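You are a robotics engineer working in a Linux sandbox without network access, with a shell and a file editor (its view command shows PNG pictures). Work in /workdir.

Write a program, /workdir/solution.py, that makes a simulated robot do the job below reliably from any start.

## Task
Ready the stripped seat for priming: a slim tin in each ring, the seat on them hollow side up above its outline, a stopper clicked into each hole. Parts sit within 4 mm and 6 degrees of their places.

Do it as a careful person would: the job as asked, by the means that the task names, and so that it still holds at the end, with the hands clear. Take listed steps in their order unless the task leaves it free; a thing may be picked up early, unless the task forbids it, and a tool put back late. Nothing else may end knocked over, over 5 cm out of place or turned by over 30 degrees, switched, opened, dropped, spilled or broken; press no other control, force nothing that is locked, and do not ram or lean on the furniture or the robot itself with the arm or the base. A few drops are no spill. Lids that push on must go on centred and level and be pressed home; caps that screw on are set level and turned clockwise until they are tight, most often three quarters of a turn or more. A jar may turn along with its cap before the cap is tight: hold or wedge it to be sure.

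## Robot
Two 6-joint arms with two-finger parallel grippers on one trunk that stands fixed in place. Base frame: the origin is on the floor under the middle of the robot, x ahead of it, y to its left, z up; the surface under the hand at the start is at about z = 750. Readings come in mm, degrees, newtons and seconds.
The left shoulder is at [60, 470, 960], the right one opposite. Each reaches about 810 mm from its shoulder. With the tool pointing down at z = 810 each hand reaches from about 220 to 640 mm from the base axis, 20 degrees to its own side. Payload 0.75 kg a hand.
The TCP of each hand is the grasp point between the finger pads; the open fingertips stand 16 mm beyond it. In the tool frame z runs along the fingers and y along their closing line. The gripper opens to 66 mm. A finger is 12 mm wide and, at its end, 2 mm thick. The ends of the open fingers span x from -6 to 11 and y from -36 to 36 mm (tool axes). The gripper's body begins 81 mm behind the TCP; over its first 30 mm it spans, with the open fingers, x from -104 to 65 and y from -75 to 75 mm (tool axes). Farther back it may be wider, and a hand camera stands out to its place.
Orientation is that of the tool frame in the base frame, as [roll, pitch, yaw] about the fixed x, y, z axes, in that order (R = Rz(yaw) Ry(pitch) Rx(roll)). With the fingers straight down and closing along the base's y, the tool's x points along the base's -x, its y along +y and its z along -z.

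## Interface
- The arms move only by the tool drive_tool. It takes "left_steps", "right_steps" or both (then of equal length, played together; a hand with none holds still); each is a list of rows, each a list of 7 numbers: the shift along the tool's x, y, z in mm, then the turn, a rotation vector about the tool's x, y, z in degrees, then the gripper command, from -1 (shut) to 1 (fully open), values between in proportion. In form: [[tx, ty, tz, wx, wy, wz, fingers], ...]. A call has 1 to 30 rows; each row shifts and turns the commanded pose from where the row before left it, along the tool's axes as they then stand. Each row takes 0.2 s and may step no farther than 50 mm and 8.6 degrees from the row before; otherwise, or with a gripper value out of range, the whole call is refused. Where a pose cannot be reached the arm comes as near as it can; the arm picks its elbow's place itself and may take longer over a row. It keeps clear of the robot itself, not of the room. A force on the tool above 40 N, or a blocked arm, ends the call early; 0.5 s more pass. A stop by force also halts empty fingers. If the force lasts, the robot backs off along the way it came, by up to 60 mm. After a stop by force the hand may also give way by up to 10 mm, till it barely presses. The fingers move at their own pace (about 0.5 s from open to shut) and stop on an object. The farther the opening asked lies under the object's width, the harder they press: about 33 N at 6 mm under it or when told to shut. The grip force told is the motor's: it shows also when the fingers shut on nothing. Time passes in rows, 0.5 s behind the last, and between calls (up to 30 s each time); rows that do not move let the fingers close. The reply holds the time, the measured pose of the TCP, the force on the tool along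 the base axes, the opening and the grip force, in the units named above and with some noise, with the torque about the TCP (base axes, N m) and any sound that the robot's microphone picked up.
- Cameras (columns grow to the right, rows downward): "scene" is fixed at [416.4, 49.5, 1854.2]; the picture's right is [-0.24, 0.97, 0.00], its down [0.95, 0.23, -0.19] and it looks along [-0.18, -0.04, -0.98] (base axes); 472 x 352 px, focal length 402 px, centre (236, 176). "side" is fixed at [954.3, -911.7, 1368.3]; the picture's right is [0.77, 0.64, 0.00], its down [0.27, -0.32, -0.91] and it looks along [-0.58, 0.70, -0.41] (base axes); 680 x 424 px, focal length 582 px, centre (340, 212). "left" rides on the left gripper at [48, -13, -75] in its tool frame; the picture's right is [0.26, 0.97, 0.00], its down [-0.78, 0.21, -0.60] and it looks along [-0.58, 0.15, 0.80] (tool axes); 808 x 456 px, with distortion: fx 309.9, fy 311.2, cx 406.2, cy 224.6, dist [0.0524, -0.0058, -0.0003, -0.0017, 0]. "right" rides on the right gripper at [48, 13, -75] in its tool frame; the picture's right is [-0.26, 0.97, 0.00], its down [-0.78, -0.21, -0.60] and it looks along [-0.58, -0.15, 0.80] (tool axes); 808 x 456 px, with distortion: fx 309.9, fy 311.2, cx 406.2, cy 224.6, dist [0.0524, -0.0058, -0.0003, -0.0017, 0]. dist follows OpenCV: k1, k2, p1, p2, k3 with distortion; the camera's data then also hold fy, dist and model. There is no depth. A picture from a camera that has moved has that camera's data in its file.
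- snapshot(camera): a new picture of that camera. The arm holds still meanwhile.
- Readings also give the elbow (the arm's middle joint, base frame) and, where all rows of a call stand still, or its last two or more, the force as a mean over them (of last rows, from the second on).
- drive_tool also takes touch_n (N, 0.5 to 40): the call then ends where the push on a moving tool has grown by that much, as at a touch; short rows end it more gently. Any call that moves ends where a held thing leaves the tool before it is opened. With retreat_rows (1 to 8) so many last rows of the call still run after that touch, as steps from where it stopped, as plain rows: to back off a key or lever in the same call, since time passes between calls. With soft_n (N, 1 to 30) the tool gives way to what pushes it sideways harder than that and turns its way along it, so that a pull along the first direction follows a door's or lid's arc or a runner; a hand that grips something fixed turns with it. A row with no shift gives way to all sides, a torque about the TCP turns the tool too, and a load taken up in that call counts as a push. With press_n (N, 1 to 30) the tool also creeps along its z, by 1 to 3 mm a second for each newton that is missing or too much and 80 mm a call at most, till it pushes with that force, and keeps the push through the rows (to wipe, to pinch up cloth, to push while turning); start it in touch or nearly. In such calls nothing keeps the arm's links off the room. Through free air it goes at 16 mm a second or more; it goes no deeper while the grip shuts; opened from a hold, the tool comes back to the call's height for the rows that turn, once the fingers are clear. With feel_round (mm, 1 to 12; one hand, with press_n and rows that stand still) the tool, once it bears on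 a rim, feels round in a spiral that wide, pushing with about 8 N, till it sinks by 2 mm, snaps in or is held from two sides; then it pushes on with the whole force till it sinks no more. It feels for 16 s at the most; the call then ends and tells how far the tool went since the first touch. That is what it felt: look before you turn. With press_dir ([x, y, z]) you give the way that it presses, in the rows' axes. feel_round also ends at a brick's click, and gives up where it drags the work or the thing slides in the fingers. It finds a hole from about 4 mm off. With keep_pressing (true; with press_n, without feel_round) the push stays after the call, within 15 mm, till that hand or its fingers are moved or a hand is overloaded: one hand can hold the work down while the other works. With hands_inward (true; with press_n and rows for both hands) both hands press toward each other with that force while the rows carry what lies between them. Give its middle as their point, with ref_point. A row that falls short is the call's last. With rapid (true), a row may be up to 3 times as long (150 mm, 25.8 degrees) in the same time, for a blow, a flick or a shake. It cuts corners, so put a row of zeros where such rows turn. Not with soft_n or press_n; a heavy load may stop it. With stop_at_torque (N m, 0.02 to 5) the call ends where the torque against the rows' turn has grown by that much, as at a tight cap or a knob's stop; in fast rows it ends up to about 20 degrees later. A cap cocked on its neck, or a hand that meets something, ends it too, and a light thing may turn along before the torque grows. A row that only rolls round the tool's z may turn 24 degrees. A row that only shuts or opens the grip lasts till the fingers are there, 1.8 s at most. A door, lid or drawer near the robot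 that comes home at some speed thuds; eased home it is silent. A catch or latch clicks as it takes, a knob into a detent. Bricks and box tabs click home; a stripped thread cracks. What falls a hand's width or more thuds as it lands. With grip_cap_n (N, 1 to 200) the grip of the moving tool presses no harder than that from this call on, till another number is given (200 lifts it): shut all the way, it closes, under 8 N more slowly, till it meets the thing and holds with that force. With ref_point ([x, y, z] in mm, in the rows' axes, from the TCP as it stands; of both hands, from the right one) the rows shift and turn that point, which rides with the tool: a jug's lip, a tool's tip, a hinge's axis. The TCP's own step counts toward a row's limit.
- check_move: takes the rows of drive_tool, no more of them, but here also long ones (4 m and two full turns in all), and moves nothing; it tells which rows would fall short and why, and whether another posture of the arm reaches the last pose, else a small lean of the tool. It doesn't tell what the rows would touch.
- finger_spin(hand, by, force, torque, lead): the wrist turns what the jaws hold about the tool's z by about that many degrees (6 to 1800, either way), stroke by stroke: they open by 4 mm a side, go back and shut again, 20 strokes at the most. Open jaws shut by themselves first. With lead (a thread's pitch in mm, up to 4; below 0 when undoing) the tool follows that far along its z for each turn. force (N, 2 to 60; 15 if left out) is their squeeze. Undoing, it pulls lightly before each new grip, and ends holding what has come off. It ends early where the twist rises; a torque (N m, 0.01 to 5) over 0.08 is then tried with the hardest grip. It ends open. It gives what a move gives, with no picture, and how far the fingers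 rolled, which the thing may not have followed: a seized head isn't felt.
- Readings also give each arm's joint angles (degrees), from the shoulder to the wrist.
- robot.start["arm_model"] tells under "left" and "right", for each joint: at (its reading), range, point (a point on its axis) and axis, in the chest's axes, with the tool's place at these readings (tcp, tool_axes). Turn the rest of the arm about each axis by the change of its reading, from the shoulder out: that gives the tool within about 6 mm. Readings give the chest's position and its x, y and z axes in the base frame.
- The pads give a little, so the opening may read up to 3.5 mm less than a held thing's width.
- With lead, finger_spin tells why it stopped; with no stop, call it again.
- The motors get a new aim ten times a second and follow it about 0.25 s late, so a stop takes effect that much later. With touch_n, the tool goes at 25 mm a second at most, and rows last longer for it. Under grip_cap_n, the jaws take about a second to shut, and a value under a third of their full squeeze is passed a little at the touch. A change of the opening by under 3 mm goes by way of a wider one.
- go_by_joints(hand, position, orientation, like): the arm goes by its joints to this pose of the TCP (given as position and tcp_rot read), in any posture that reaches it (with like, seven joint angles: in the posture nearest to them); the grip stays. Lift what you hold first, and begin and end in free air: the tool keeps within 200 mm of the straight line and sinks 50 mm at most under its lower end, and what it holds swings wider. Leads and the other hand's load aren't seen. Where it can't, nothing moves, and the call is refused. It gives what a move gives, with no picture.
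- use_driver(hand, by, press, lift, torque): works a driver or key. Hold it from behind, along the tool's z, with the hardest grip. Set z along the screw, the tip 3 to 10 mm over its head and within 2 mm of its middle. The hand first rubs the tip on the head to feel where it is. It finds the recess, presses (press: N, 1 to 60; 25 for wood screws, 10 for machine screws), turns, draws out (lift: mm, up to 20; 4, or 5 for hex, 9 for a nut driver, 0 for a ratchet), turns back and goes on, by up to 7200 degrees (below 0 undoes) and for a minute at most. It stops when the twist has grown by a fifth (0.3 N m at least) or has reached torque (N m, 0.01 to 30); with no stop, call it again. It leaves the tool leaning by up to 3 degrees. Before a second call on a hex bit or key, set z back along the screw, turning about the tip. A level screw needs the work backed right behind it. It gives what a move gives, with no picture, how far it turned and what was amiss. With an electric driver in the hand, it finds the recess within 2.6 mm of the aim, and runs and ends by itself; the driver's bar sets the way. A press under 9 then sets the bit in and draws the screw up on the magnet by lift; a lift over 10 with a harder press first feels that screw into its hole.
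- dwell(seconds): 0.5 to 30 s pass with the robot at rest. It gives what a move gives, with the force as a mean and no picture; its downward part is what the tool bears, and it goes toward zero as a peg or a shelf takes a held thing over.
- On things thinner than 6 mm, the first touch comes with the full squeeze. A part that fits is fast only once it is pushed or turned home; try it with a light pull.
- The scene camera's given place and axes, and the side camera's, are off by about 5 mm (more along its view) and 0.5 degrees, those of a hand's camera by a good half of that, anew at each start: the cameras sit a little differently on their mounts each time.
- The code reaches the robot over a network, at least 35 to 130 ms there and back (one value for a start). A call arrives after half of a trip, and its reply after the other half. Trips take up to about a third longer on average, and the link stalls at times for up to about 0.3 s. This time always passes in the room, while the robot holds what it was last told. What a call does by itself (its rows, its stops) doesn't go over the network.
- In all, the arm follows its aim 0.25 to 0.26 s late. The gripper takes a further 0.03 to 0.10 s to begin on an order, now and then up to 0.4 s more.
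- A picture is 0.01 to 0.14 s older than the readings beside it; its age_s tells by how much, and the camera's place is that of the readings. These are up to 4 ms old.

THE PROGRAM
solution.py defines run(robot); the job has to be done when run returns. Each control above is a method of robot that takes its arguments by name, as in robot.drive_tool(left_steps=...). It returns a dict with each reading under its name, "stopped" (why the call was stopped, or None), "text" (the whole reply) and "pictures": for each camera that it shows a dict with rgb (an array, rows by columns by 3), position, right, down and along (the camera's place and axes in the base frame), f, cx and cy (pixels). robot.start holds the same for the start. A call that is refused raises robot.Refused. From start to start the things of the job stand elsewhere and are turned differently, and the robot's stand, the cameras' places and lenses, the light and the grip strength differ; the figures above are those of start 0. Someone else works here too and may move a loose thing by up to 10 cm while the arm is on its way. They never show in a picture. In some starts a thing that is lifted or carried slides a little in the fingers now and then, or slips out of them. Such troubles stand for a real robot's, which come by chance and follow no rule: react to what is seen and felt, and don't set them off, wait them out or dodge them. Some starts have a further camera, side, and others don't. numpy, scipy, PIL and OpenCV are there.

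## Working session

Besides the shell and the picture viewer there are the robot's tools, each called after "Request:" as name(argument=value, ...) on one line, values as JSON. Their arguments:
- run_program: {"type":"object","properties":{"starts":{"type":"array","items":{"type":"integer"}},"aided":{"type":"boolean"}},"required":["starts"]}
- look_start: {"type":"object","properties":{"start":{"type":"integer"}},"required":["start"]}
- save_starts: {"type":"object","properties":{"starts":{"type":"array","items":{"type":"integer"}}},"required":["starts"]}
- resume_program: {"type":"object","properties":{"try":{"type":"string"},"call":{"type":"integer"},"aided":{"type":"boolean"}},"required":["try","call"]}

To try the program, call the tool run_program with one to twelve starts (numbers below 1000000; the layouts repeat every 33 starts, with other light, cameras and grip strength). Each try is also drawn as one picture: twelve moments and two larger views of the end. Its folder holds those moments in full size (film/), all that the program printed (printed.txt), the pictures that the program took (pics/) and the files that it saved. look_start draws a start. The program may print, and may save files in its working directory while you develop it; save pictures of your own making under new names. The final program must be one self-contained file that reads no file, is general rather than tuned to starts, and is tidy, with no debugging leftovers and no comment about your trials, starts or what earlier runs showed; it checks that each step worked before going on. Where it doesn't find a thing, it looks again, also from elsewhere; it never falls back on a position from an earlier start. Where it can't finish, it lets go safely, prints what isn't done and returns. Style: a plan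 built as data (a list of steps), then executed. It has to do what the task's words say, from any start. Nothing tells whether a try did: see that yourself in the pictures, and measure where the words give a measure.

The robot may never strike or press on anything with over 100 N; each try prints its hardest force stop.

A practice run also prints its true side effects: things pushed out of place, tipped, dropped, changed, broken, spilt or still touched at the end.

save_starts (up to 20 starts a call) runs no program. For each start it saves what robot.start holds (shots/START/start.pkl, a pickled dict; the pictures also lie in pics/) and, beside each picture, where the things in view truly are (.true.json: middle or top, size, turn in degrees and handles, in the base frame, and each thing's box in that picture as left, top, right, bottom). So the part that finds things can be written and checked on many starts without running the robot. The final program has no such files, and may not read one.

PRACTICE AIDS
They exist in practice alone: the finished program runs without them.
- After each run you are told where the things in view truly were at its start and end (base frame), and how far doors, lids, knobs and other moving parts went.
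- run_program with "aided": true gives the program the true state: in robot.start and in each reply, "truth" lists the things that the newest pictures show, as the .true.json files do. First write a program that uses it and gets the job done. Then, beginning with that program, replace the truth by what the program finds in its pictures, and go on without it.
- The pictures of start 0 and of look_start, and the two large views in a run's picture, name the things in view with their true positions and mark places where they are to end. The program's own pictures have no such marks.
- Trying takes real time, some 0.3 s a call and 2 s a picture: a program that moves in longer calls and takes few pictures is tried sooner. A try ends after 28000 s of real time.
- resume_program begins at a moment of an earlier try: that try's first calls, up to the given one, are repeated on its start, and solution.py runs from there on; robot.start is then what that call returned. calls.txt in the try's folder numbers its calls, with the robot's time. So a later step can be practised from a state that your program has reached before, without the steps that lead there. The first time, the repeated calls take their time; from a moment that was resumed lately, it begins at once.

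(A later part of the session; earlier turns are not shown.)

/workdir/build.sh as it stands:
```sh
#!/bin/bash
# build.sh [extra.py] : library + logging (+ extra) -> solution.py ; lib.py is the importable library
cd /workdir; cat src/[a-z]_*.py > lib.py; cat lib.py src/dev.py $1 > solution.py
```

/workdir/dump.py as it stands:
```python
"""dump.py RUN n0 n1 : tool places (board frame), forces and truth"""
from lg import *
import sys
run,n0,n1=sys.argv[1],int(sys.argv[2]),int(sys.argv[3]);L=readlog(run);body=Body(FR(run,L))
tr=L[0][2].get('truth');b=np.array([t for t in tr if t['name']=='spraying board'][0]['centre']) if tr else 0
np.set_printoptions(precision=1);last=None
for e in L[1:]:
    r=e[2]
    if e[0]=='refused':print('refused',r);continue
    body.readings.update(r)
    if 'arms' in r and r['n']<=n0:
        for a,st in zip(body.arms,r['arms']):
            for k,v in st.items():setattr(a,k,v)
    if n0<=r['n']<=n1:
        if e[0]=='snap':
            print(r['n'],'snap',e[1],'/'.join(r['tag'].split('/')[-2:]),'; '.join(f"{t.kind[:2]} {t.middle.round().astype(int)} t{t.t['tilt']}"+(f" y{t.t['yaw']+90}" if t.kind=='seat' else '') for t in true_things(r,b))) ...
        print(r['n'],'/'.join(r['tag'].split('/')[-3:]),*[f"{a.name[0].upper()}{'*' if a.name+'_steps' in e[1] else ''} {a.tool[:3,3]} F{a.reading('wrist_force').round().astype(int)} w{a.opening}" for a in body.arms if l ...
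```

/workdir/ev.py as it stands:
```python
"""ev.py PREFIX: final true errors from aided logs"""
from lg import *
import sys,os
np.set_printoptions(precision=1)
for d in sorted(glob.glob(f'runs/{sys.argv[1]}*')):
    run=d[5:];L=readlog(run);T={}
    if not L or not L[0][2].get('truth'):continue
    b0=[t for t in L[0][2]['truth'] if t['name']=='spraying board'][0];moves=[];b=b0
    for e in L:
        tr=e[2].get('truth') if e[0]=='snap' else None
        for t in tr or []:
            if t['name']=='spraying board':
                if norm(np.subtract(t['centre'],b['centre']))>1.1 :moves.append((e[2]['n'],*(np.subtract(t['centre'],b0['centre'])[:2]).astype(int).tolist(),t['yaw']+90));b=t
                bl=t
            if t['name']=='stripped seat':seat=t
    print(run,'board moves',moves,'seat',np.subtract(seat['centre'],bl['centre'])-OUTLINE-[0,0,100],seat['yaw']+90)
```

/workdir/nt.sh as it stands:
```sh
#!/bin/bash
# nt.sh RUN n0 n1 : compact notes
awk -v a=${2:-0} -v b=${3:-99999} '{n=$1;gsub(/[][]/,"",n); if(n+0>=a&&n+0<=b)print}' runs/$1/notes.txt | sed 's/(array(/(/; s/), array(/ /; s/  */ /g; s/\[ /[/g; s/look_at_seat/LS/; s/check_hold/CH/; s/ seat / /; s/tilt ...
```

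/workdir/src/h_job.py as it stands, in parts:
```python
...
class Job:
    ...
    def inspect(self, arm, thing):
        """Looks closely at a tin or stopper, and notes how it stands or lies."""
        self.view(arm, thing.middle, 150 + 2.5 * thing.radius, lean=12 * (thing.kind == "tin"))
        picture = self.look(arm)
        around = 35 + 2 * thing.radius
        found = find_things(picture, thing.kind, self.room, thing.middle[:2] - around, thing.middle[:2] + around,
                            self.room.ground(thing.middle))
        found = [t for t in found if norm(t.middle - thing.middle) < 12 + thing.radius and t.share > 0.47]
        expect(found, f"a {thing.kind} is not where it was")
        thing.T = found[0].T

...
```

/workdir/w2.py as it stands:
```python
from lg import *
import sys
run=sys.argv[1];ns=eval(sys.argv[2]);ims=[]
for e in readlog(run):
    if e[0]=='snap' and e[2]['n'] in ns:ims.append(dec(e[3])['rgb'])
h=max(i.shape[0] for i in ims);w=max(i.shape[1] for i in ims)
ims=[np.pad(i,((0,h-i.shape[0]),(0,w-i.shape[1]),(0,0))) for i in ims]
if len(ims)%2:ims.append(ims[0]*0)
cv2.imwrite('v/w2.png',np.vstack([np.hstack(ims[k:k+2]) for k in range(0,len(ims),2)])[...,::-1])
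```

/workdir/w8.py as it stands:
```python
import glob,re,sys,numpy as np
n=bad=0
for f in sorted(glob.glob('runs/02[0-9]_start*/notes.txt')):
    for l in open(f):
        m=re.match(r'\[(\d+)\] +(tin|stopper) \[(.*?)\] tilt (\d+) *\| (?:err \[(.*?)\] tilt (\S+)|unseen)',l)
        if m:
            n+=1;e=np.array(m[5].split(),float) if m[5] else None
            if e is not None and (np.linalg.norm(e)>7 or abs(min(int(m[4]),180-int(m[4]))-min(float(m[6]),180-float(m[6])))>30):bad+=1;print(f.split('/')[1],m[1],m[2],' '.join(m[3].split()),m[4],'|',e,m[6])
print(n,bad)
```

```bash
cd /workdir; sed -i 's/t.share > 0.47\]/t.share > 0.55]/' src/h_job.py; ./build.sh; (timeout 570 python3 fl.py stopper "range(0,8)" > /tmp/a.txt 2>&1 & (python3 fw.py "range(0,40)" | grep -c "inf None"; timeout 400 python3 fl.py tin "range(0,10)") > /tmp/b.txt 2>&1; wait); cat /tmp/a.txt /tmp/b.txt | cut -c1-200
```

```text
0 [ 56.  20. 103.] 218 28 [472 120] |8 |9 sL-40:2.4 |10 sR41:1.8 |11 sR12:0.3 20s 575
1 [  81. -334.    7.] 342 15 [372 120] |8 |9 sR41:2.0 |10 sR41:2.0 |11 TURN sR-0:1.8 |11 sR-28:2.1 51s 679
2 [-36. -25. 103.] 33 27 [422  20] |8 |9 sR41:2.0 |10 sL-43:2.7 |11 sR-0:0.3 19s 595
3 [-47. -31. 103.] 210 26 [522  70] |8 |9 sL-44:2.4 |10 sR41:1.9 |11 sR12:0.4 16s 568
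4 [  2.  49. 103.] 29 23 [472  70] |8 |9 sR50:2.2 |10 sR41:1.9 |11 TURN PICKl[-28. -28.] |2 |11 sL-39:3.2 |11 sR24:0.6 40s 793
5 [  55. -163.    7.] 103 22 [522  70] |8 |9 sR50:2.9 |10 sR41:1.9 |11 TURN MAKE |1 |2 |4 TURN sR-39:6.3 |4 sR40:2.8 |7 |11 sR12:0.5 42s 1392
6 [ -28. -230.    7.] 135 14 [472  70] |8 |9 sR50:2.2 |10 sR41:1.9 |11 TURN PICKr[-40.   0.] |2 |11 sR-48:2.8 42s 677
7 [ 71. -43. 103.] 81 31 [472 120] |8 |9 sR34:1.3 |8 |9 TURN PICKl[-28.  28.] |2 |8 |9 sL-49:2.2 |10 sL24:0.6 |11 sR12:0.3 35s 853
1
0 [ -41. -381.   27.] 6 28 [472 120] |5 TURN tR-28:1.6 |5 tR39:3.7 6s 256
1 [  52. -261.   27.] 163 15 [372 120] |5 tR-40:1.7 2s 164
2 [  11. -331.   27.] 156 27 [422  20] |5 tR-44:1.7 2s 163
3 [ -39. -102.   27.] 251 26 [522  70] |5 tR49:2.2 2s 174
4 [ 2. 49. 27.] 29 23 [472  70] |5 TURN tL14:2.5 |5 tL-43:2.6 4s 266
5 [  55. -163.   27.] 103 22 [522  70] |5 TURN tR27:5.2 |5 tR-49:1.5 4s 254
6 [ -28. -230.   27.] 135 14 [472  70] |5 TURN tR-39:7.5 |5 tL-40:1.7 6s 321
7 [ 71. -43.  27.] 81 31 [472 120] |5 tL-43:3.5 2s 170
8 [ -44. -128.   27.] 218 23 [472  70] |5 tR39:4.3 2s 171
9 [39. 21. 27.] 310 13 [522  70] |5 TURN MAKE tR41:0.9 |5 TURN tL14:9.0 |5 tL-49:1.8 |5 tR12:0.2 10s 493
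```

```bash
cd /workdir; ./build.sh inj3.py; rm -rf src_027; cp -r src src_027
```

```text
(no output)
```

Request:
run_program(starts=[4,23,48,54,57,60,62,67,71,72,75,76], aided=true)

```text
start 4: the program ran to its end; ended at 628 s after 389 calls; force stops 0; side effects: none; picture: runs/027_start4/film.png
truly, at the start (base frame, mm): stripped seat middle [522.0, 227.0, 767.0], turned -90.0 degrees; slim tin middle [453.0, -42.0, 805.0], turned -94.0 degrees; slim tin middle [524.0, -385.0, 805.0], turned -152.0 degrees; masking stopper middle [416.0, -143.0, 772.0], turned 72.0 degrees; masking stopper middle [415.0, -233.0, 772.0], turned -23.0 degrees; masking stopper middle [488.0, -148.0, 772.0], turned -123.0 degrees; spraying board middle [522.0, -30.0, 759.0], turned -90.0 degrees; wire brush middle [672.0, -195.0, 770.0], turned -90.0 degrees; sanding block middle [695.0, 0.0, 765.0], turned -86.0 degrees
truly, at the end (base frame, mm): stripped seat middle [522.0, -116.0, 859.0], turned -91.0 degrees; slim tin middle [524.0, -57.0, 805.0], turned -95.0 degrees; slim tin middle [522.0, -193.0, 805.0], turned -137.0 degrees; masking stopper middle [581.0, -55.0, 867.0], turned 121.0 degrees; masking stopper middle [520.0, -238.0, 867.0], turned -10.0 degrees; masking stopper middle [465.0, -53.0, 867.0], turned -33.0 degrees
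truly, parts that move: cordless drill gear slider slides from 0 (shut) to 14 (open) mm: 0 at the start, 0 to 0 on the way, 0 at the end; cordless drill reversing slider slides from 0 (shut) to 6 (open) mm: 0 at the start, 0 to 0 on the way, 0 at the end; cordless drill trigger slides from 0 (shut) to 9 (open) mm: -0 at the start, -0 to -0 on the way, -0 at the end; cordless drill wire brush turns from 0 (shut) to 360 (open) degrees: 0 at the start, 0 to 0 on the way, 0 at the end
Not yet so that a stopper is clicked into the nose hole: the right arm was stopped on its way.
Done: the seat is ready for priming.

start 23: the program ran to its end; ended at 1038 s after 567 calls; force stops 0; side effects: none; picture: runs/027_start23/film.png
truly, at the start (base frame, mm): stripped seat middle [447.0, 394.0, 767.0], turned -87.0 degrees; slim tin middle [497.0, -179.0, 805.0], turned 31.0 degrees; slim tin middle [520.0, -420.0, 796.0], turned 115.0 degrees; masking stopper middle [363.0, -374.0, 763.0], turned 112.0 degrees; masking stopper middle [581.0, -166.0, 772.0], turned 93.0 degrees; masking stopper middle [370.0, -261.0, 772.0], turned -65.0 degrees; spraying board middle [472.0, 70.0, 759.0], turned -90.0 degrees; wire brush middle [622.0, -95.0, 770.0], turned -90.0 degrees; hub cap middle [675.0, -300.0, 782.0], turned -70.0 degrees; flat screwdriver middle [675.0, -100.0, 765.0], turned 92.0 degrees; tricycle wheel middle [675.0, -300.0, 765.0], turned -70.0 degrees; cordless drill wire brush middle [780.0, -113.0, 952.0], turned to 0.0 degrees (shut 0.0, open 360.0); sanding block middle [645.0, 100.0, 765.0], turned -86.0 degrees
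truly, at the end (base frame, mm): stripped seat middle [471.0, -16.0, 859.0], turned -92.0 degrees; slim tin middle [473.0, 43.0, 805.0], turned 45.0 degrees; slim tin middle [473.0, -92.0, 805.0], turned 160.0 degrees; masking stopper middle [415.0, 48.0, 867.0], turned -178.0 degrees; masking stopper middle [531.0, 45.0, 867.0], turned 0.0 degrees; masking stopper middle [468.0, -137.0, 867.0], turned 151.0 degrees
truly, parts that move: cordless drill wire brush turns from 0 (shut) to 360 (open) degrees: 0 at the start, 0 to 0 on the way, 0 at the end; cordless drill gear slider slides from 0 (shut) to 14 (open) mm: 0 at the start, 0 to 0 on the way, 0 at the end; cordless drill reversing slider slides from 0 (shut) to 6 (open) mm: 0 at the start, 0 to 0 on the way, 0 at the end; cordless drill trigger slides from 0 (shut) to 9 (open) mm: -0 at the start, -0 to -0 on the way, -0 at the end
Not yet so that no stopper is in the way: the right arm does not reach that far.
Not yet so that no stopper is in the way: the stopper cannot be set down as it is held.
Not yet so that a stopper is clicked into the near rear hole: the right arm was stopped on its way.
Done: the seat is ready for priming.

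start 48: the program ran to its end; ended at 1021 s after 556 calls; force stops 0; side effects: none; picture: runs/027_start48/film.png
truly, at the start (base frame, mm): stripped seat middle [372.0, 378.0, 767.0], turned -90.0 degrees; slim tin middle [441.0, -191.0, 805.0], turned 89.0 degrees; slim tin middle [453.0, -107.0, 805.0], turned 124.0 degrees; masking stopper middle [367.0, -326.0, 757.0], turned 176.0 degrees; masking stopper middle [265.0, -114.0, 772.0], turned -96.0 degrees; masking stopper middle [352.0, -114.0, 772.0], turned 31.0 degrees; spraying board middle [372.0, 120.0, 759.0], turned -90.0 degrees; cordless drill gear slider middle [680.0, 92.0, 988.0], slid to 0.0 (shut 0.0, open 14.0); steel parts dish middle [575.0, -418.0, 771.0], turned -90.0 degrees; sanding block middle [545.0, 150.0, 765.0], turned -86.0 degrees; cotton rag middle [576.0, 317.0, 756.0], its own corners [[620.0, 357.0, 753.0], [671.0, 257.0, 753.0], [518.0, 219.0, 753.0], [485.0, 383.0, 753.0]], 94% lying open; cordless drill middle [680.0, 82.0, 896.0], turned -90.0 degrees; rusty bolt middle [545.0, 450.0, 764.0], turned -90.0 degrees; lid middle [715.0, -460.0, 985.0], turned -110.0 degrees; rusty nut middle [525.0, 485.0, 752.0], turned -90.0 degrees; white spirit bottle middle [715.0, -460.0, 871.0], turned -110.0 degrees
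truly, at the end (base frame, mm): stripped seat middle [373.0, 35.0, 859.0], turned -90.0 degrees; slim tin middle [372.0, -42.0, 805.0], turned 119.0 degrees; slim tin middle [373.0, 93.0, 805.0], turned 139.0 degrees; masking stopper middle [372.0, -87.0, 867.0], turned -75.0 degrees; masking stopper middle [315.0, 98.0, 867.0], turned -154.0 degrees; masking stopper middle [431.0, 97.0, 867.0], turned 123.0 degrees; rusty nut middle [525.0, 485.0, 752.0], turned -90.0 degrees; rusty bolt middle [545.0, 450.0, 764.0], turned -90.0 degrees; rusty washer middle [560.0, 488.0, 751.0], turned -90.0 degrees; lid middle [715.0, -460.0, 985.0], turned -110.0 degrees; steel parts dish middle [575.0, -418.0, 771.0], turned -90.0 degrees
truly, parts that move: cordless drill gear slider slides from 0 (shut) to 14 (open) mm: 0 at the start, 0 to 0 on the way, 0 at the end; cordless drill wire brush turns from 0 (shut) to 360 (open) degrees: 0 at the start, 0 to 0 on the way, 0 at the end; cordless drill reversing slider slides from 0 (shut) to 6 (open) mm: 0 at the start, 0 to 0 on the way, 0 at the end; cordless drill trigger slides from 0 (shut) to 9 (open) mm: -0 at the start, -0 to -0 on the way, -0 at the end
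Not yet so that a stopper is clicked into the near rear hole: the stopper is not where it was.
Not yet so that a stopper is clicked into the nose hole: the right arm was stopped on its way.
Done: the seat is ready for priming.

start 54: the program ran to its end; ended at 898 s after 515 calls; force stops 0; side effects: none; picture: runs/027_start54/film.png
truly, at the start (base frame, mm): stripped seat middle [522.0, 277.0, 767.0], turned -90.0 degrees; slim tin middle [421.0, -355.0, 805.0], turned 8.0 degrees; slim tin middle [560.0, -327.0, 805.0], turned 93.0 degrees; masking stopper middle [450.0, -235.0, 772.0], turned 76.0 degrees; masking stopper middle [507.0, -3.0, 772.0], turned 34.0 degrees; masking stopper middle [588.0, -426.0, 763.0], turned 61.0 degrees; spraying board middle [522.0, 20.0, 759.0], turned -90.0 degrees; wire brush middle [672.0, -145.0, 770.0], turned -90.0 degrees; flat screwdriver middle [725.0, -150.0, 765.0], turned 92.0 degrees
truly, at the end (base frame, mm): stripped seat middle [521.0, -65.0, 859.0], turned -92.0 degrees; slim tin middle [523.0, -143.0, 805.0], turned 23.0 degrees; slim tin middle [524.0, -7.0, 805.0], turned 122.0 degrees; masking stopper middle [466.0, -1.0, 867.0], turned 75.0 degrees; masking stopper middle [517.0, -187.0, 867.0], turned 106.0 degrees; masking stopper middle [582.0, -5.0, 867.0], turned 90.0 degrees
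truly, parts that move: cordless drill gear slider slides from 0 (shut) to 14 (open) mm: 0 at the start, 0 to 0 on the way, 0 at the end; cordless drill reversing slider slides from 0 (shut) to 6 (open) mm: 0 at the start, 0 to 0 on the way, 0 at the end; cordless drill trigger slides from 0 (shut) to 9 (open) mm: -0 at the start, -0 to -0 on the way, -0 at the end; cordless drill wire brush turns from 0 (shut) to 360 (open) degrees: 0 at the start, 0 to 0 on the way, 0 at the end
Not yet so that the seat lies on the tins: the seat does not come up level.
Not yet so that a stopper is clicked into the far rear hole: the right arm was stopped on its way.
Done: the seat is ready for priming.

start 57: the program ran to its end; ended at 782 s after 445 calls; force stops 0; side effects: none; picture: runs/027_start57/film.png
truly, at the start (base frame, mm): stripped seat middle [572.0, 327.0, 767.0], turned -90.0 degrees; slim tin middle [630.0, -162.0, 805.0], turned 92.0 degrees; slim tin middle [576.0, -443.0, 796.0], turned -8.0 degrees; masking stopper middle [574.0, -347.0, 772.0], turned 165.0 degrees; masking stopper middle [481.0, -215.0, 772.0], turned -32.0 degrees; masking stopper middle [652.0, -247.0, 772.0], turned -82.0 degrees; spraying board middle [572.0, 70.0, 759.0], turned -90.0 degrees
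truly, at the end (base frame, mm): stripped seat middle [572.0, -16.0, 859.0], turned -90.0 degrees; slim tin middle [572.0, 44.0, 805.0], turned 77.0 degrees; slim tin middle [571.0, -93.0, 805.0], turned -8.0 degrees; masking stopper middle [514.0, 47.0, 867.0], turned 178.0 degrees; masking stopper middle [571.0, -137.0, 867.0], turned -32.0 degrees; masking stopper middle [630.0, 47.0, 867.0], turned -69.0 degrees
truly, parts that move: cordless drill gear slider slides from 0 (shut) to 14 (open) mm: 0 at the start, 0 to 0 on the way, 0 at the end; cordless drill reversing slider slides from 0 (shut) to 6 (open) mm: 0 at the start, 0 to 0 on the way, 0 at the end; cordless drill trigger slides from 0 (shut) to 9 (open) mm: -0 at the start, -0 to -0 on the way, -0 at the end; cordless drill wire brush turns from 0 (shut) to 360 (open) degrees: 0 at the start, 0 to 0 on the way, 0 at the end
Not yet so that a tin stands in each ring: the tin is not where it was.
Not yet so that a stopper is clicked into the nose hole: the right arm was stopped on its way.
Done: the seat is ready for priming.

start 60: the program ran to its end; ended at 855 s after 477 calls; force stops 0; side effects: none; picture: runs/027_start60/film.png
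truly, at the start (base frame, mm): stripped seat middle [422.0, 277.0, 767.0], turned -90.0 degrees; slim tin middle [419.0, -74.0, 805.0], turned -66.0 degrees; slim tin middle [444.0, -475.0, 796.0], turned -125.0 degrees; masking stopper middle [319.0, -181.0, 772.0], turned 21.0 degrees; masking stopper middle [362.0, -191.0, 772.0], turned 93.0 degrees; masking stopper middle [339.0, -117.0, 772.0], turned 108.0 degrees; spraying board middle [422.0, 20.0, 759.0], turned -90.0 degrees; sanding block middle [595.0, 50.0, 765.0], turned -86.0 degrees; wire brush middle [572.0, -145.0, 770.0], turned -90.0 degrees; hub cap middle [625.0, -350.0, 782.0], turned -70.0 degrees; tricycle wheel middle [625.0, -350.0, 765.0], turned -70.0 degrees; cordless drill wire brush middle [730.0, -163.0, 952.0], turned to 0.0 degrees (shut 0.0, open 360.0); cotton rag middle [626.0, 217.0, 756.0], its own corners [[670.0, 257.0, 753.0], [721.0, 157.0, 753.0], [568.0, 119.0, 753.0], [535.0, 283.0, 753.0]], 94% lying open; flat screwdriver middle [625.0, -150.0, 765.0], turned 92.0 degrees; cordless drill gear slider middle [730.0, -8.0, 988.0], slid to 0.0 (shut 0.0, open 14.0); cordless drill middle [730.0, -18.0, 896.0], turned -90.0 degrees
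truly, at the end (base frame, mm): stripped seat middle [423.0, -67.0, 859.0], turned -89.0 degrees; slim tin middle [423.0, -7.0, 805.0], turned -66.0 degrees; slim tin middle [423.0, -142.0, 805.0], turned -78.0 degrees; masking stopper middle [424.0, -188.0, 867.0], turned 38.0 degrees; masking stopper middle [364.0, -5.0, 867.0], turned 61.0 degrees; masking stopper middle [480.0, -4.0, 867.0], turned 106.0 degrees; steel parts dish middle [625.0, -518.0, 771.0], turned -90.0 degrees
truly, parts that move: cordless drill wire brush turns from 0 (shut) to 360 (open) degrees: 0 at the start, 0 to 0 on the way, 0 at the end; cordless drill gear slider slides from 0 (shut) to 14 (open) mm: 0 at the start, 0 to 0 on the way, 0 at the end; cordless drill reversing slider slides from 0 (shut) to 6 (open) mm: 0 at the start, 0 to 0 on the way, 0 at the end; cordless drill trigger slides from 0 (shut) to 9 (open) mm: -0 at the start, -0 to -0 on the way, -0 at the end
Not yet so that a tin stands in each ring: the right arm was stopped on its way.
Not yet so that a stopper is clicked into the near rear hole: the right arm was stopped on its way.
Done: the seat is ready for priming.

start 62: the program ran to its end; ended at 767 s after 403 calls; force stops 0; side effects: none; picture: runs/027_start62/film.png
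truly, at the start (base frame, mm): stripped seat middle [334.0, 324.0, 767.0], turned 96.0 degrees; slim tin middle [369.0, 55.0, 805.0], turned 160.0 degrees; slim tin middle [427.0, -174.0, 805.0], turned 132.0 degrees; masking stopper middle [439.0, -432.0, 763.0], turned -101.0 degrees; masking stopper middle [272.0, -111.0, 772.0], turned -40.0 degrees; masking stopper middle [390.0, -95.0, 772.0], turned -88.0 degrees; spraying board middle [372.0, 20.0, 759.0], turned -90.0 degrees; cotton rag middle [576.0, 217.0, 756.0], its own corners [[620.0, 257.0, 753.0], [671.0, 157.0, 753.0], [518.0, 119.0, 753.0], [485.0, 283.0, 753.0]], 94% lying open; sanding block middle [545.0, 50.0, 765.0], turned -86.0 degrees; rusty bolt middle [545.0, 350.0, 764.0], turned -90.0 degrees; wire brush middle [522.0, -145.0, 770.0], turned -90.0 degrees; rusty nut middle [525.0, 385.0, 752.0], turned -90.0 degrees; cordless drill gear slider middle [680.0, -8.0, 988.0], slid to 0.0 (shut 0.0, open 14.0); cordless drill wire brush middle [680.0, -163.0, 952.0], turned to 0.0 degrees (shut 0.0, open 360.0); rusty washer middle [560.0, 388.0, 751.0], turned -90.0 degrees; cordless drill reversing slider middle [683.0, 1.0, 908.0], slid to 0.0 (shut 0.0, open 6.0)
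truly, at the end (base frame, mm): stripped seat middle [374.0, -65.0, 859.0], turned -91.0 degrees; slim tin middle [373.0, -8.0, 805.0], turned 160.0 degrees; slim tin middle [373.0, -143.0, 805.0], turned 132.0 degrees; masking stopper middle [372.0, -186.0, 867.0], turned -56.0 degrees; masking stopper middle [317.0, -1.0, 867.0], turned -101.0 degrees; masking stopper middle [433.0, -3.0, 867.0], turned -102.0 degrees; steel parts dish middle [575.0, -518.0, 771.0], turned -90.0 degrees; lid middle [715.0, -560.0, 985.0], turned -110.0 degrees; rusty nut middle [525.0, 385.0, 752.0], turned -90.0 degrees
truly, parts that move: cordless drill gear slider slides from 0 (shut) to 14 (open) mm: 0 at the start, 0 to 0 on the way, 0 at the end; cordless drill wire brush turns from 0 (shut) to 360 (open) degrees: 0 at the start, 0 to 0 on the way, 0 at the end; cordless drill reversing slider slides from 0 (shut) to 6 (open) mm: 0 at the start, 0 to 0 on the way, 0 at the end; cordless drill trigger slides from 0 (shut) to 9 (open) mm: -0 at the start, -0 to -0 on the way, -0 at the end
Not yet so that a stopper is clicked into the near rear hole: the right arm was stopped on its way.
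Done: the seat is ready for priming.

start 67: the program ran to its end; ended at 1236 s after 741 calls; force stops 0; side effects: none; picture: runs/027_start67/film.png
truly, at the start (base frame, mm): stripped seat middle [442.0, 309.0, 767.0], turned -106.0 degrees; slim tin middle [539.0, -132.0, 805.0], turned -140.0 degrees; slim tin middle [486.0, -263.0, 805.0], turned -127.0 degrees; masking stopper middle [578.0, 5.0, 772.0], turned -95.0 degrees; masking stopper middle [392.0, 30.0, 772.0], turned -142.0 degrees; masking stopper middle [396.0, -40.0, 772.0], turned -108.0 degrees; spraying board middle [472.0, 70.0, 759.0], turned -90.0 degrees; wire brush middle [622.0, -95.0, 770.0], turned -90.0 degrees; flat screwdriver middle [675.0, -100.0, 765.0], turned 92.0 degrees; sanding block middle [645.0, 100.0, 765.0], turned -86.0 degrees; cordless drill wire brush middle [780.0, -113.0, 952.0], turned to 0.0 degrees (shut 0.0, open 360.0); hub cap middle [675.0, -300.0, 782.0], turned -70.0 degrees
truly, at the end (base frame, mm): stripped seat middle [473.0, -16.0, 859.0], turned -90.0 degrees; slim tin middle [473.0, 44.0, 805.0], turned -125.0 degrees; slim tin middle [472.0, -93.0, 805.0], turned -112.0 degrees; masking stopper middle [530.0, 47.0, 867.0], turned -31.0 degrees; masking stopper middle [414.0, 46.0, 867.0], turned -174.0 degrees; masking stopper middle [474.0, -137.0, 867.0], turned -179.0 degrees
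truly, parts that move: cordless drill wire brush turns from 0 (shut) to 360 (open) degrees: 0 at the start, 0 to 0 on the way, 0 at the end; cordless drill gear slider slides from 0 (shut) to 14 (open) mm: 0 at the start, 0 to 0 on the way, 0 at the end; cordless drill reversing slider slides from 0 (shut) to 6 (open) mm: 0 at the start, 0 to 0 on the way, 0 at the end; cordless drill trigger slides from 0 (shut) to 9 (open) mm: -0 at the start, -0 to -0 on the way, -0 at the end
Not yet so that a stopper is clicked into the near rear hole: the right arm was stopped on its way.
Not yet so that a stopper is clicked into the near rear hole: the stopper cannot be set down as it is held.
Not yet so that a stopper is clicked into the nose hole: the stopper cannot be pushed in as it is held.
Not yet so that a stopper is clicked into the nose hole: the stopper cannot be pushed in as it is held.
Not yet so that a stopper is clicked into the nose hole: the stopper cannot be pushed in as it is held.
Done: the seat is ready for priming.

start 71: the program ran to its end; ended at 765 s after 434 calls; force stops 0; side effects: none; picture: runs/027_start71/film.png
truly, at the start (base frame, mm): stripped seat middle [399.0, 249.0, 767.0], turned 78.0 degrees; slim tin middle [455.0, -445.0, 796.0], turned 170.0 degrees; slim tin middle [363.0, -470.0, 796.0], turned -79.0 degrees; masking stopper middle [370.0, -92.0, 772.0], turned -177.0 degrees; masking stopper middle [414.0, -311.0, 772.0], turned -17.0 degrees; masking stopper middle [390.0, -226.0, 772.0], turned -71.0 degrees; spraying board middle [422.0, 20.0, 759.0], turned -90.0 degrees; sanding block middle [595.0, 50.0, 765.0], turned -86.0 degrees; wire brush middle [572.0, -145.0, 770.0], turned -90.0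 degrees; flat screwdriver middle [625.0, -150.0, 765.0], turned 92.0 degrees; cordless drill gear slider middle [730.0, -8.0, 988.0], slid to 0.0 (shut 0.0, open 14.0); cordless drill middle [730.0, -18.0, 896.0], turned -90.0 degrees; cordless drill trigger middle [730.0, -23.0, 904.0], slid to -0.0 (shut 0.0, open 9.0); cordless drill reversing slider middle [733.0, 1.0, 908.0], slid to 0.0 (shut 0.0, open 6.0); cordless drill wire brush middle [730.0, -163.0, 952.0], turned to 0.0 degrees (shut 0.0, open 360.0); cotton rag middle [626.0, 217.0, 756.0], its own corners [[670.0, 257.0, 753.0], [721.0, 157.0, 753.0], [568.0, 119.0, 753.0], [535.0, 283.0, 753.0]], 94% lying open
truly, at the end (base frame, mm): stripped seat middle [424.0, -67.0, 859.0], turned -91.0 degrees; slim tin middle [424.0, -7.0, 805.0], turned -146.0 degrees; slim tin middle [423.0, -144.0, 805.0], turned -34.0 degrees; masking stopper middle [367.0, -3.0, 867.0], turned -146.0 degrees; masking stopper middle [422.0, -188.0, 867.0], turned -90.0 degrees; masking stopper middle [483.0, -5.0, 867.0], turned -38.0 degrees; steel parts dish middle [625.0, -518.0, 771.0], turned -90.0 degrees
truly, parts that move: cordless drill gear slider slides from 0 (shut) to 14 (open) mm: 0 at the start, 0 to 0 on the way, 0 at the end; cordless drill trigger slides from 0 (shut) to 9 (open) mm: -0 at the start, -0 to -0 on the way, -0 at the end; cordless drill reversing slider slides from 0 (shut) to 6 (open) mm: 0 at the start, 0 to 0 on the way, 0 at the end; cordless drill wire brush turns from 0 (shut) to 360 (open) degrees: 0 at the start, 0 to 0 on the way, 0 at the end
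Not yet so that a stopper is clicked into the nose hole: the right arm was stopped on its way.
Done: the seat is ready for priming.

start 72: the program ran to its end; ended at 654 s after 388 calls; force stops 0; side effects: none; picture: runs/027_start72/film.png
truly, at the start (base frame, mm): stripped seat middle [472.0, 227.0, 767.0], turned -90.0 degrees; slim tin middle [453.0, -518.0, 796.0], turned -57.0 degrees; slim tin middle [481.0, -129.0, 805.0], turned -111.0 degrees; masking stopper middle [548.0, -101.0, 772.0], turned -142.0 degrees; masking stopper middle [419.0, -117.0, 772.0], turned 65.0 degrees; masking stopper middle [444.0, -336.0, 772.0], turned 93.0 degrees; spraying board middle [472.0, -30.0, 759.0], turned -90.0 degrees; wire brush middle [622.0, -195.0, 770.0], turned -90.0 degrees
truly, at the end (base frame, mm): stripped seat middle [472.0, -114.0, 859.0], turned -90.0 degrees; slim tin middle [472.0, -193.0, 805.0], turned -27.0 degrees; slim tin middle [473.0, -57.0, 805.0], turned -111.0 degrees; masking stopper middle [531.0, -52.0, 867.0], turned 127.0 degrees; masking stopper middle [415.0, -52.0, 867.0], turned 83.0 degrees; masking stopper middle [472.0, -236.0, 867.0], turned 56.0 degrees
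truly, parts that move: cordless drill gear slider slides from 0 (shut) to 14 (open) mm: 0 at the start, 0 to 0 on the way, 0 at the end; cordless drill reversing slider slides from 0 (shut) to 6 (open) mm: 0 at the start, 0 to 0 on the way, 0 at the end; cordless drill trigger slides from 0 (shut) to 9 (open) mm: -0 at the start, -0 to -0 on the way, -0 at the end; cordless drill wire brush turns from 0 (shut) to 360 (open) degrees: 0 at the start, 0 to 0 on the way, 0 at the end
Not yet so that a stopper is clicked into the nose hole: the right arm was stopped on its way.
Done: the seat is ready for priming.

start 75: the program ran to its end; ended at 897 s after 525 calls; force stops 0; side effects: none; picture: runs/027_start75/film.png
truly, at the start (base frame, mm): stripped seat middle [522.0, 377.0, 767.0], turned -90.0 degrees; slim tin middle [585.0, -102.0, 805.0], turned -42.0 degrees; slim tin middle [567.0, -262.0, 805.0], turned -90.0 degrees; masking stopper middle [486.0, 151.0, 772.0], turned 41.0 degrees; masking stopper middle [496.0, -367.0, 763.0], turned -94.0 degrees; masking stopper middle [588.0, -30.0, 772.0], turned 173.0 degrees; spraying board middle [522.0, 120.0, 759.0], turned -90.0 degrees; wire brush middle [672.0, -45.0, 770.0], turned -90.0 degrees; hub cap middle [725.0, -250.0, 782.0], turned -70.0 degrees; tricycle wheel middle [725.0, -250.0, 765.0], turned -70.0 degrees; flat screwdriver middle [725.0, -50.0, 765.0], turned 92.0 degrees
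truly, at the end (base frame, mm): stripped seat middle [521.0, 35.0, 859.0], turned -90.0 degrees; slim tin middle [523.0, 93.0, 805.0], turned -42.0 degrees; slim tin middle [523.0, -44.0, 805.0], turned -75.0 degrees; masking stopper middle [521.0, -87.0, 867.0], turned 110.0 degrees; masking stopper middle [579.0, 97.0, 867.0], turned -21.0 degrees; masking stopper middle [463.0, 97.0, 867.0], turned 105.0 degrees
truly, parts that move: cordless drill gear slider slides from 0 (shut) to 14 (open) mm: 0 at the start, 0 to 0 on the way, 0 at the end; cordless drill reversing slider slides from 0 (shut) to 6 (open) mm: 0 at the start, 0 to 0 on the way, 0 at the end; cordless drill trigger slides from 0 (shut) to 9 (open) mm: -0 at the start, -0 to -0 on the way, -0 at the end; cordless drill wire brush turns from 0 (shut) to 360 (open) degrees: 0 at the start, 0 to 0 on the way, 0 at the end
Not yet so that a stopper is clicked into the far rear hole: the right arm was stopped on its way.
Not yet so that a stopper is clicked into the near rear hole: the stopper is not where it was.
Done: the seat is ready for priming.

start 76: the program ran to its end; ended at 975 s after 523 calls; force stops 0; side effects: none; picture: runs/027_start76/film.png
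truly, at the start (base frame, mm): stripped seat middle [423.0, 300.0, 767.0], turned 91.0 degrees; slim tin middle [488.0, -286.0, 805.0], turned -179.0 degrees; slim tin middle [362.0, -159.0, 805.0], turned -68.0 degrees; masking stopper middle [343.0, -455.0, 763.0], turned -154.0 degrees; masking stopper middle [488.0, -207.0, 772.0], turned -56.0 degrees; masking stopper middle [381.0, -50.0, 772.0], turned 50.0 degrees; spraying board middle [422.0, 20.0, 759.0], turned -90.0 degrees; wire brush middle [572.0, -145.0, 770.0], turned -90.0 degrees; sanding block middle [595.0, 50.0, 765.0], turned -86.0 degrees; cotton rag middle [626.0, 217.0, 756.0], its own corners [[670.0, 257.0, 753.0], [721.0, 157.0, 753.0], [568.0, 119.0, 753.0], [535.0, 283.0, 753.0]], 94% lying open; flat screwdriver middle [625.0, -150.0, 765.0], turned 92.0 degrees; cordless drill wire brush middle [730.0, -163.0, 952.0], turned to 0.0 degrees (shut 0.0, open 360.0); rusty bolt middle [595.0, 350.0, 764.0], turned -90.0 degrees; cordless drill gear slider middle [730.0, -8.0, 988.0], slid to 0.0 (shut 0.0, open 14.0); rusty nut middle [575.0, 385.0, 752.0], turned -90.0 degrees; cordless drill middle [730.0, -18.0, 896.0], turned -90.0 degrees
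truly, at the end (base frame, mm): stripped seat middle [423.0, -66.0, 859.0], turned -91.0 degrees; slim tin middle [424.0, -143.0, 805.0], turned -144.0 degrees; slim tin middle [423.0, -7.0, 805.0], turned -68.0 degrees; masking stopper middle [422.0, -187.0, 867.0], turned -133.0 degrees; masking stopper middle [366.0, -2.0, 867.0], turned -175.0 degrees; masking stopper middle [482.0, -4.0, 867.0], turned 149.0 degrees; steel parts dish middle [625.0, -518.0, 771.0], turned -90.0 degrees
truly, parts that move: cordless drill wire brush turns from 0 (shut) to 360 (open) degrees: 0 at the start, 0 to 0 on the way, 0 at the end; cordless drill gear slider slides from 0 (shut) to 14 (open) mm: 0 at the start, 0 to 0 on the way, 0 at the end; cordless drill trigger slides from 0 (shut) to 9 (open) mm: -0 at the start, -0 to -0 on the way, -0 at the end; cordless drill reversing slider slides from 0 (shut) to 6 (open) mm: 0 at the start, 0 to 0 on the way, 0 at the end
Not yet so that a tin stands in each ring: the right arm was stopped on its way.
Not yet so that the seat lies on the tins: the seat was stopped or lost on its way.
Not yet so that a stopper is clicked into the near rear hole: the right arm was stopped on its way.
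Done: the seat is ready for priming.
```

```bash
cd /workdir; python3 ev.py 027 | cut -c1-150; python3 w8.py | grep -E "^027|^[0-9]+ [0-9]+$" | cut -c1-100; ./nt.sh 027_start23 0 175 | grep -vE "\] (LS)" | cut -c1-150 | sed 's/ clock.*//'
```

```text
027_start23 board moves [] seat [-1. -1.  0.] -2.0
027_start4 board moves [] seat [ 0. -1.  0.] -1.0
027_start48 board moves [] seat [1. 0. 0.] 0.0
027_start54 board moves [] seat [-1.  0.  0.] -2.0
027_start57 board moves [] seat [ 0. -1.  0.] 0.0
027_start60 board moves [] seat [ 1. -2.  0.] 1.0
027_start62 board moves [] seat [2. 0. 0.] -1.0
027_start67 board moves [] seat [ 1. -1.  0.] 0.0
027_start71 board moves [] seat [ 2. -2.  0.] -1.0
027_start72 board moves [] seat [0. 1. 0.] 0.0
027_start75 board moves [] seat [-1.  0.  0.] 0.0
027_start76 board moves [] seat [ 1. -1.  0.] -1.0
1544 61
[0] == the board is found
[21] == the parts are found
[32] inspect right tin [24.5 -249.1 45.1] tilt 1 | err [-0.5 -0.1 -0.9] tilt 0
[34] inspect right tin [48.5 -491.2 34.8] | err [0.5 -1.2 -2.2] tilt 0
[36] inspect right st [109.6 -232.7 9.3] tilt 1 | err [0.6 3.3 -3.7] tilt 0
[42] inspect right st [-108.3 -442.6 2.5] | err [0.7 1.4 -1.5] tilt 0
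[44] inspect right st [-101.1 -330.3 12.8] | err [0.9 0.7 -0.2] tilt 0
[44] [-24.9 324.9 8. ] yaw 3.3 | err [0.1 0.9 0. ] yaw 3.0
[44] tin [24.5 -249.1 45.1] tilt 1 | err [-0.5 -0.1 -0.9] tilt 0
[44] tin [48.5 -491.2 34.8] | err [0.5 -1.2 -2.2] tilt 0
[44] st [109.6 -232.7 9.3] tilt 1 | err [0.6 3.3 -3.7] tilt 0
[44] st [-108.3 -442.6 2.5] | err [0.7 1.4 -1.5] tilt 0
[44] st [-101.1 -330.3 12.8] | err [0.9 0.7 -0.2] tilt 0
[44] == no st is in the way
[46] inspect right st [109.2 -234. 10.1] | err [0.2 2. -2.9] tilt 0
[59] CH right [1.2 0. 12. ] axis [21. 0.1 -97.8] w 11.60 0.74 st [106.8 -235.1 48.9] | err [-1.2 0.9 -2.1] tilt 1
[61] CH right [1.3 0.1 11.8] axis [21.1 0.2 -97.8] w 11.50 0.64 st [12.2 -364.6 50.9] tilt 1 | err [1.2 0.4 -1.1] tilt 1
[64] CH right [-3.6 -0.4 11.2] axis [58.5 2.5 -81. ] w 11.50 0.79 st [19.7 -364.6 27. ] tilt 23 | err [5.7 1.4 -2. ] tilt 1
[69] PRINT Not yet so that no st is in the way: the right arm does not reach that far.
[69] == the parts are found
[81] inspect right tin [47.4 -490.7 35.4] tilt 1 | err [-0.6 -0.7 -1.6] tilt 0
[83] inspect right tin [24.3 -249.1 45.2] tilt 1 | err [-0.7 -0.1 -0.8] tilt 0
[85] inspect right st [19. -364.9 6. ] tilt 91 | err [0. -0.9 -1. ] tilt 92
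[87] inspect right st [-101.2 -330.5 12.6] | err [0.8 0.5 -0.4] tilt 0
[95] inspect right st [-107. -442.8 2.7] | err [2. 1.2 -1.3] tilt 0
[95] [-24.9 324.9 8. ] yaw 3.3 | err [0.1 0.9 0. ] yaw 3.0
[95] tin [47.4 -490.7 35.4] tilt 1 | err [-0.6 -0.7 -1.6] tilt 0
[95] tin [24.3 -249.1 45.2] tilt 1 | err [-0.7 -0.1 -0.8] tilt 0
[95] st [19. -364.9 6. ] tilt 91 | err [0. -0.9 -1. ] tilt 92
[95] st [-101.2 -330.5 12.6] | err [0.8 0.5 -0.4] tilt 0
[95] st [-107. -442.8 2.7] | err [2. 1.2 -1.3] tilt 0
[95] == no st is in the way
[97] inspect right st [22.1 -362.5 6.6] tilt 91 | err [3.1 1.5 -0.4] tilt 92
[109] CH right [3.7 0.1 11.4] axis [-96.5 0.9 -26.2] w 12.10 0.80 st [22.9 -362.3 43.5] tilt 91 | err [2.9 0.7 -2.5] tilt 91
[111] CH right [3.7 0.2 11.3] axis [-96.4 1.2 -26.6] w 12.10 0.81 st [-0.2 -341.3 46.5] tilt 91 | err [2.8 0.7 -1.5] tilt 91
[114] CH right [3.7 0.1 11.3] axis [-96.4 1.4 -26.5] w 12.10 0.87 st [1.3 -339.8 24. ] tilt 91 | err [2.3 0.2 -2. ] tilt 91
[123] inspect right st [-1.4 -339.3 6.3] tilt 91 | err [0.6 0.7 -0.7] tilt 92
[123] == no st is in the way
[125] inspect right st [-1.5 -339.3 6.1] tilt 91 | err [0.5 0.7 -0.9] tilt 92
[137] CH right [3.1 0. 13.3] axis [77.3 0.8 -63.4] w 12.20 0.77 st [-0.6 -340.1 49.9] tilt 92 | err [-0.6 -0.1 -0.1] tilt 91
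[137] PRINT Not yet so that no st is in the way: the st cannot be set down as it is held.
[139] CH right [3.8 0.1 12.3] axis [76.3 1.5 -64.7] w 12.20 0.75 st [-18.9 -351.6 54.1] tilt 1 | err [-1.9 0.4 -0.9] tilt 0
[142] CH right [3.9 0.1 12.2] axis [76.3 1.7 -64.7] w 12.20 0.77 st [-14.4 -348.8 29.4] | err [-1.4 0.2 -1.6] tilt 1
[148] == the parts are found
[167] inspect right tin [49.1 -488. 35.9] tilt 1 | err [1.1 2. -1.1] tilt 0
[169] inspect right tin [24.4 -249. 45.4] tilt 1 | err [-0.6 -0. -0.6] tilt 0
[171] inspect right st [-13.1 -349.2 14.1] | err [-0.1 0.8 1.1] tilt 0
[173] inspect right st [-109.4 -444.8 3.6] | err [-0.4 -0.8 -0.4] tilt 0
[175] inspect right st [-101.2 -330.6 13. ] | err [0.8 0.4 -0. ] tilt 0
[175] [-24.8 324.7 8. ] yaw 3.3 | err [0.2 0.7 0. ] yaw 3.0
[175] tin [49.1 -488. 35.9] tilt 1 | err [1.1 2. -1.1] tilt 0
[175] tin [24.4 -249. 45.4] tilt 1 | err [-0.6 -0. -0.6] tilt 0
[175] st [-13.1 -349.2 14.1] | err [-0.1 0.8 1.1] tilt 0
[175] st [-109.4 -444.8 3.6] | err [-0.4 -0.8 -0.4] tilt 0
[175] st [-101.2 -330.6 13. ] | err [0.8 0.4 -0. ] tilt 0
[175] == a tin stands in each ring
```

```bash
cd /workdir; ./nt.sh 027_start67 300 741 | grep -E "==|PRINT|INJ|CH|pick_out" | sed 's/ clock.*//' | cut -c1-150 | head -70
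```

```text
[302] == a st is clicked into the near rear hole
[319] CH right [6.5 -0.1 10.2] axis [-66. -0.1 -75.2] w 11.80 0.85 st [14.4 -439.2 44.8] | err [0.4 1.8 -1.2] tilt 0
[319] INJECT drop st 21 of 23
[321] PRINT Not yet so that a st is clicked into the near rear hole: the right arm was stopped on its way.
[326] == the parts are found
[347] == a st is clicked into the near rear hole
[361] CH right [5. 0. 10.] axis [-41.9 1.6 -90.8] w 12.10 0.79 st [-45.4 -440.6 46.9] tilt 1 | err [-0.4 1.4 -1.1] tilt 2
[363] CH right [5.2 0.1 9.7] axis [-40.6 1.6 -91.4] w 12.00 0.81 st [-2.2 -70.1 152.5] tilt 1 | err [-0.2 0.9 0.5] tilt 1
[366] CH right [5.1 -0. 10.2] axis [-41.7 1.2 -90.9] w 12.00 0.80 st [0.3 -69.1 124.4] tilt 1 | err [0.3 0.9 0.4] tilt 0
[375] == a st is clicked into the near rear hole
[390] CH right [0.5 -0.1 10.4] axis [-96.9 -0.4 24.7] w 12.20 0.84 st [-59.8 -46.8 138.6] tilt 92 | err [-0.8 0.2 0.6] tilt 92
[390] PRINT Not yet so that a st is clicked into the near rear hole: the st cannot be set down as it is held.
[392] CH right [0.8 -0.1 10. ] axis [-96.8 -0.5 25.1] w 12.20 0.81 st [-90.8 -245.8 48.2] tilt 92 | err [-0.8 0.2 0.2] tilt 92
[395] CH right [0.8 -0.1 10. ] axis [-96.9 -1. 24.7] w 12.20 0.75 st [-88.7 -244.2 23.3] tilt 91 | err [-0.7 -0.2 0.3] tilt 92
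[401] == the parts are found
[421] == a st is clicked into the near rear hole
[437] CH left [6.7 0.1 15. ] axis [-43.6 -1.6 -90. ] w 11.80 0.90 st [-1.9 -70.6 136.5] tilt 2 | err [1.1 -1.6 -0.5] tilt 2
[439] CH left [6.8 0. 14.8] axis [-42.9 -1.6 -90.3] w 11.80 0.90 st [-54.9 -19.6 147.8] | err [1.1 -0.6 0.8] tilt 0
[447] CH left [6.9 -0. 14.7] axis [-43.9 -0.5 -89.8] w 11.80 0.83 st [-56.6 -19.9 149.9] tilt 1 | err [1.4 -0.9 0.9] tilt 1
[457] CH left [6.9 -0. 14.6] axis [-43.9 -0.2 -89.9] w 11.80 0.87 st [-52.8 -21.6 148. ] | err [1.2 -0.6 1. ] tilt 1
[466] CH left [6.8 -0. 14.7] axis [-44.4 0.2 -89.6] w 11.80 0.80 st [-54.7 -23.1 148.5] tilt 1 | err [1.3 -1.1 0.5] tilt 1
[475] CH left [6.8 -0.1 14.7] axis [-46.1 -0.2 -88.7] w 11.80 0.86 st [-52.4 -23.3 148.6] tilt 1 | err [1.6 -1.3 0.6] tilt 0
[486] == a st is clicked into the nose hole
[503] CH right [2.8 0. 11.1] axis [-96.7 -0.1 25.5] w 11.90 0.78 st [-88.7 -246. 44.5] tilt 92 | err [0.3 -1. 0.5] tilt 93
[505] CH right [2.4 -0.1 11.8] axis [-96.7 -1.2 25.6] w 11.90 0.85 st [0.4 -339.4 48.1] tilt 90 | err [-0.6 -0.4 0.1] tilt 91
[508] CH right [2.4 -0.1 11.9] axis [-96.7 -1.6 25.5] w 11.90 0.83 st [-0.3 -340.4 23.3] tilt 91 | err [-0.3 -0.4 -0.7] tilt 91
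[517] == a st is clicked into the nose hole
[531] CH right [4.8 -0.1 11.6] axis [-88.9 0. -45.8] w 11.90 0.80 st [1.1 -339.5 45. ] tilt 91 | err [0.1 -0.5 -2. ] tilt 92
[531] PRINT Not yet so that a st is clicked into the nose hole: the st cannot be pushed in as it is held.
[533] CH right [4.8 -0.1 11.6] axis [-89.1 0. -45.5] w 11.90 0.76 st [-0.4 -334.7 47.5] tilt 92 | err [-0.4 -0.7 -1.5] tilt 92
[536] CH right [4.9 -0.1 11.5] axis [-89.3 -0.1 -45.1] w 11.90 0.79 st [0.5 -334.7 22.5] tilt 92 | err [0.5 -0.7 -1.5] tilt 92
[542] == the parts are found
[561] == a st is clicked into the nose hole
[575] CH right [4.3 -0.1 12.4] axis [-88.4 0. -46.8] w 11.70 0.77 st [0.2 -333.4 44.5] tilt 91 | err [-0.8 0.6 -1.5] tilt 91
[575] PRINT Not yet so that a st is clicked into the nose hole: the st cannot be pushed in as it is held.
[577] CH right [4.3 -0.1 12.4] axis [-88.4 0.1 -46.8] w 11.70 0.78 st [-0.8 -336.9 46.2] tilt 91 | err [-0.8 0.1 -0.8] tilt 91
[580] CH right [4.3 -0.1 12.5] axis [-88.4 0.1 -46.8] w 11.70 0.78 st [-0.5 -333.8 23.4] tilt 91 | err [-0.5 0.2 -1.6] tilt 91
[586] == the parts are found
[604] == a st is clicked into the nose hole
[618] CH right [4. -0. 12.3] axis [-88.9 1.4 -45.7] w 12.10 0.72 st [1.1 -335.5 45.5] tilt 91 | err [-0.9 0.5 -1.5] tilt 92
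[618] PRINT Not yet so that a st is clicked into the nose hole: the st cannot be pushed in as it is held.
[620] CH right [4.1 0. 12.2] axis [-89.1 1.5 -45.4] w 12.10 0.75 st [-0.1 -335.4 49.8] tilt 91 | err [-0.1 0.6 0.8] tilt 92
[623] CH right [4. -0. 12.3] axis [-89.3 1.6 -45.1] w 12.10 0.78 st [0.2 -335.4 23. ] tilt 91 | err [0.2 -0.4 1. ] tilt 91
[629] == the parts are found
[647] == a st is clicked into the nose hole
[662] CH right [5.2 -0.1 12.6] axis [-88.3 -1. -46.9] w 12.10 0.79 st [1.3 -333.1 47.7] tilt 91 | err [0.3 0.9 -1.3] tilt 92
[664] CH right [5.1 -0.1 13. ] axis [-87.7 -0.8 -48. ] w 12.10 0.61 st [2.9 -204.8 149.3] | err [-0.1 0.2 0.3] tilt 0
[672] CH right [5.2 -0.1 12.7] axis [-87.8 -0.3 -47.8] w 12.10 0.68 st [1.7 -204.9 145.6] tilt 1 | err [0.7 0.1 0.6] tilt 1
[683] == the still lies above its outline
[693] == the still lies above its outline
[739] == the hands are clear
[741] PRINT Done: the is ready for priming.
```

```bash
cd /workdir; python3 w2.py 027_start23 "[59,61,64]"; python3 dump.py 027_start23 59 70 r | cut -c1-250
```

```text
59 snap right move/take se [-25 324   8] t0 y3.0; ti [  25 -249   46] t0; ti [  48 -490   37] t0; st [-109 -444    4] t0; st [ 108 -236   51] t1; st [-102 -331   13] t0
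60 put/travel/go R* [  16.  -363.7   62.1] F[1 1 2] w11.5  
61 snap right put/look se [-25 324   8] t0 y3.0; ti [  25 -249   46] t0; ti [  48 -490   37] t0; st [-109 -444    4] t0; st [  11 -365   52] t1; st [-102 -331   13] t0
62 put/near/slide R* [  17.3 -365.3   46.6] F[-1  0  2] w11.5  
63 put/near/slide R* [  18.6 -364.6   38.6] F[0 0 1] w11.5  
64 snap right put/look se [-25 324   8] t0 y3.0; ti [  25 -249   46] t0; ti [  48 -490   37] t0; st [-109 -444    4] t0; st [  14 -366   29] t1; st [-102 -331   13] t0
65 put/near/slide R* [  18.7 -364.    34.6] F[-12  -3   1] w11.5  
66 put/near/slide R* [  18.3 -364.7   29.2] F[-12  -5   2] w11.5  
67 move/put/slide R* [  16.9 -364.5   20.7] F[2 1 2] w11.5  
68 release/open_to/open_to R* [  16.1 -364.7   18.9] F[-2 -1  2] w27.6  
69 put/release/relax R* [  16.  -364.7   18.9] F[-6 -2  1] w27.6  
70 overview/park/go R* [-157.  -713.5  288. ] F[ 5 -3  3] w27.6  
```

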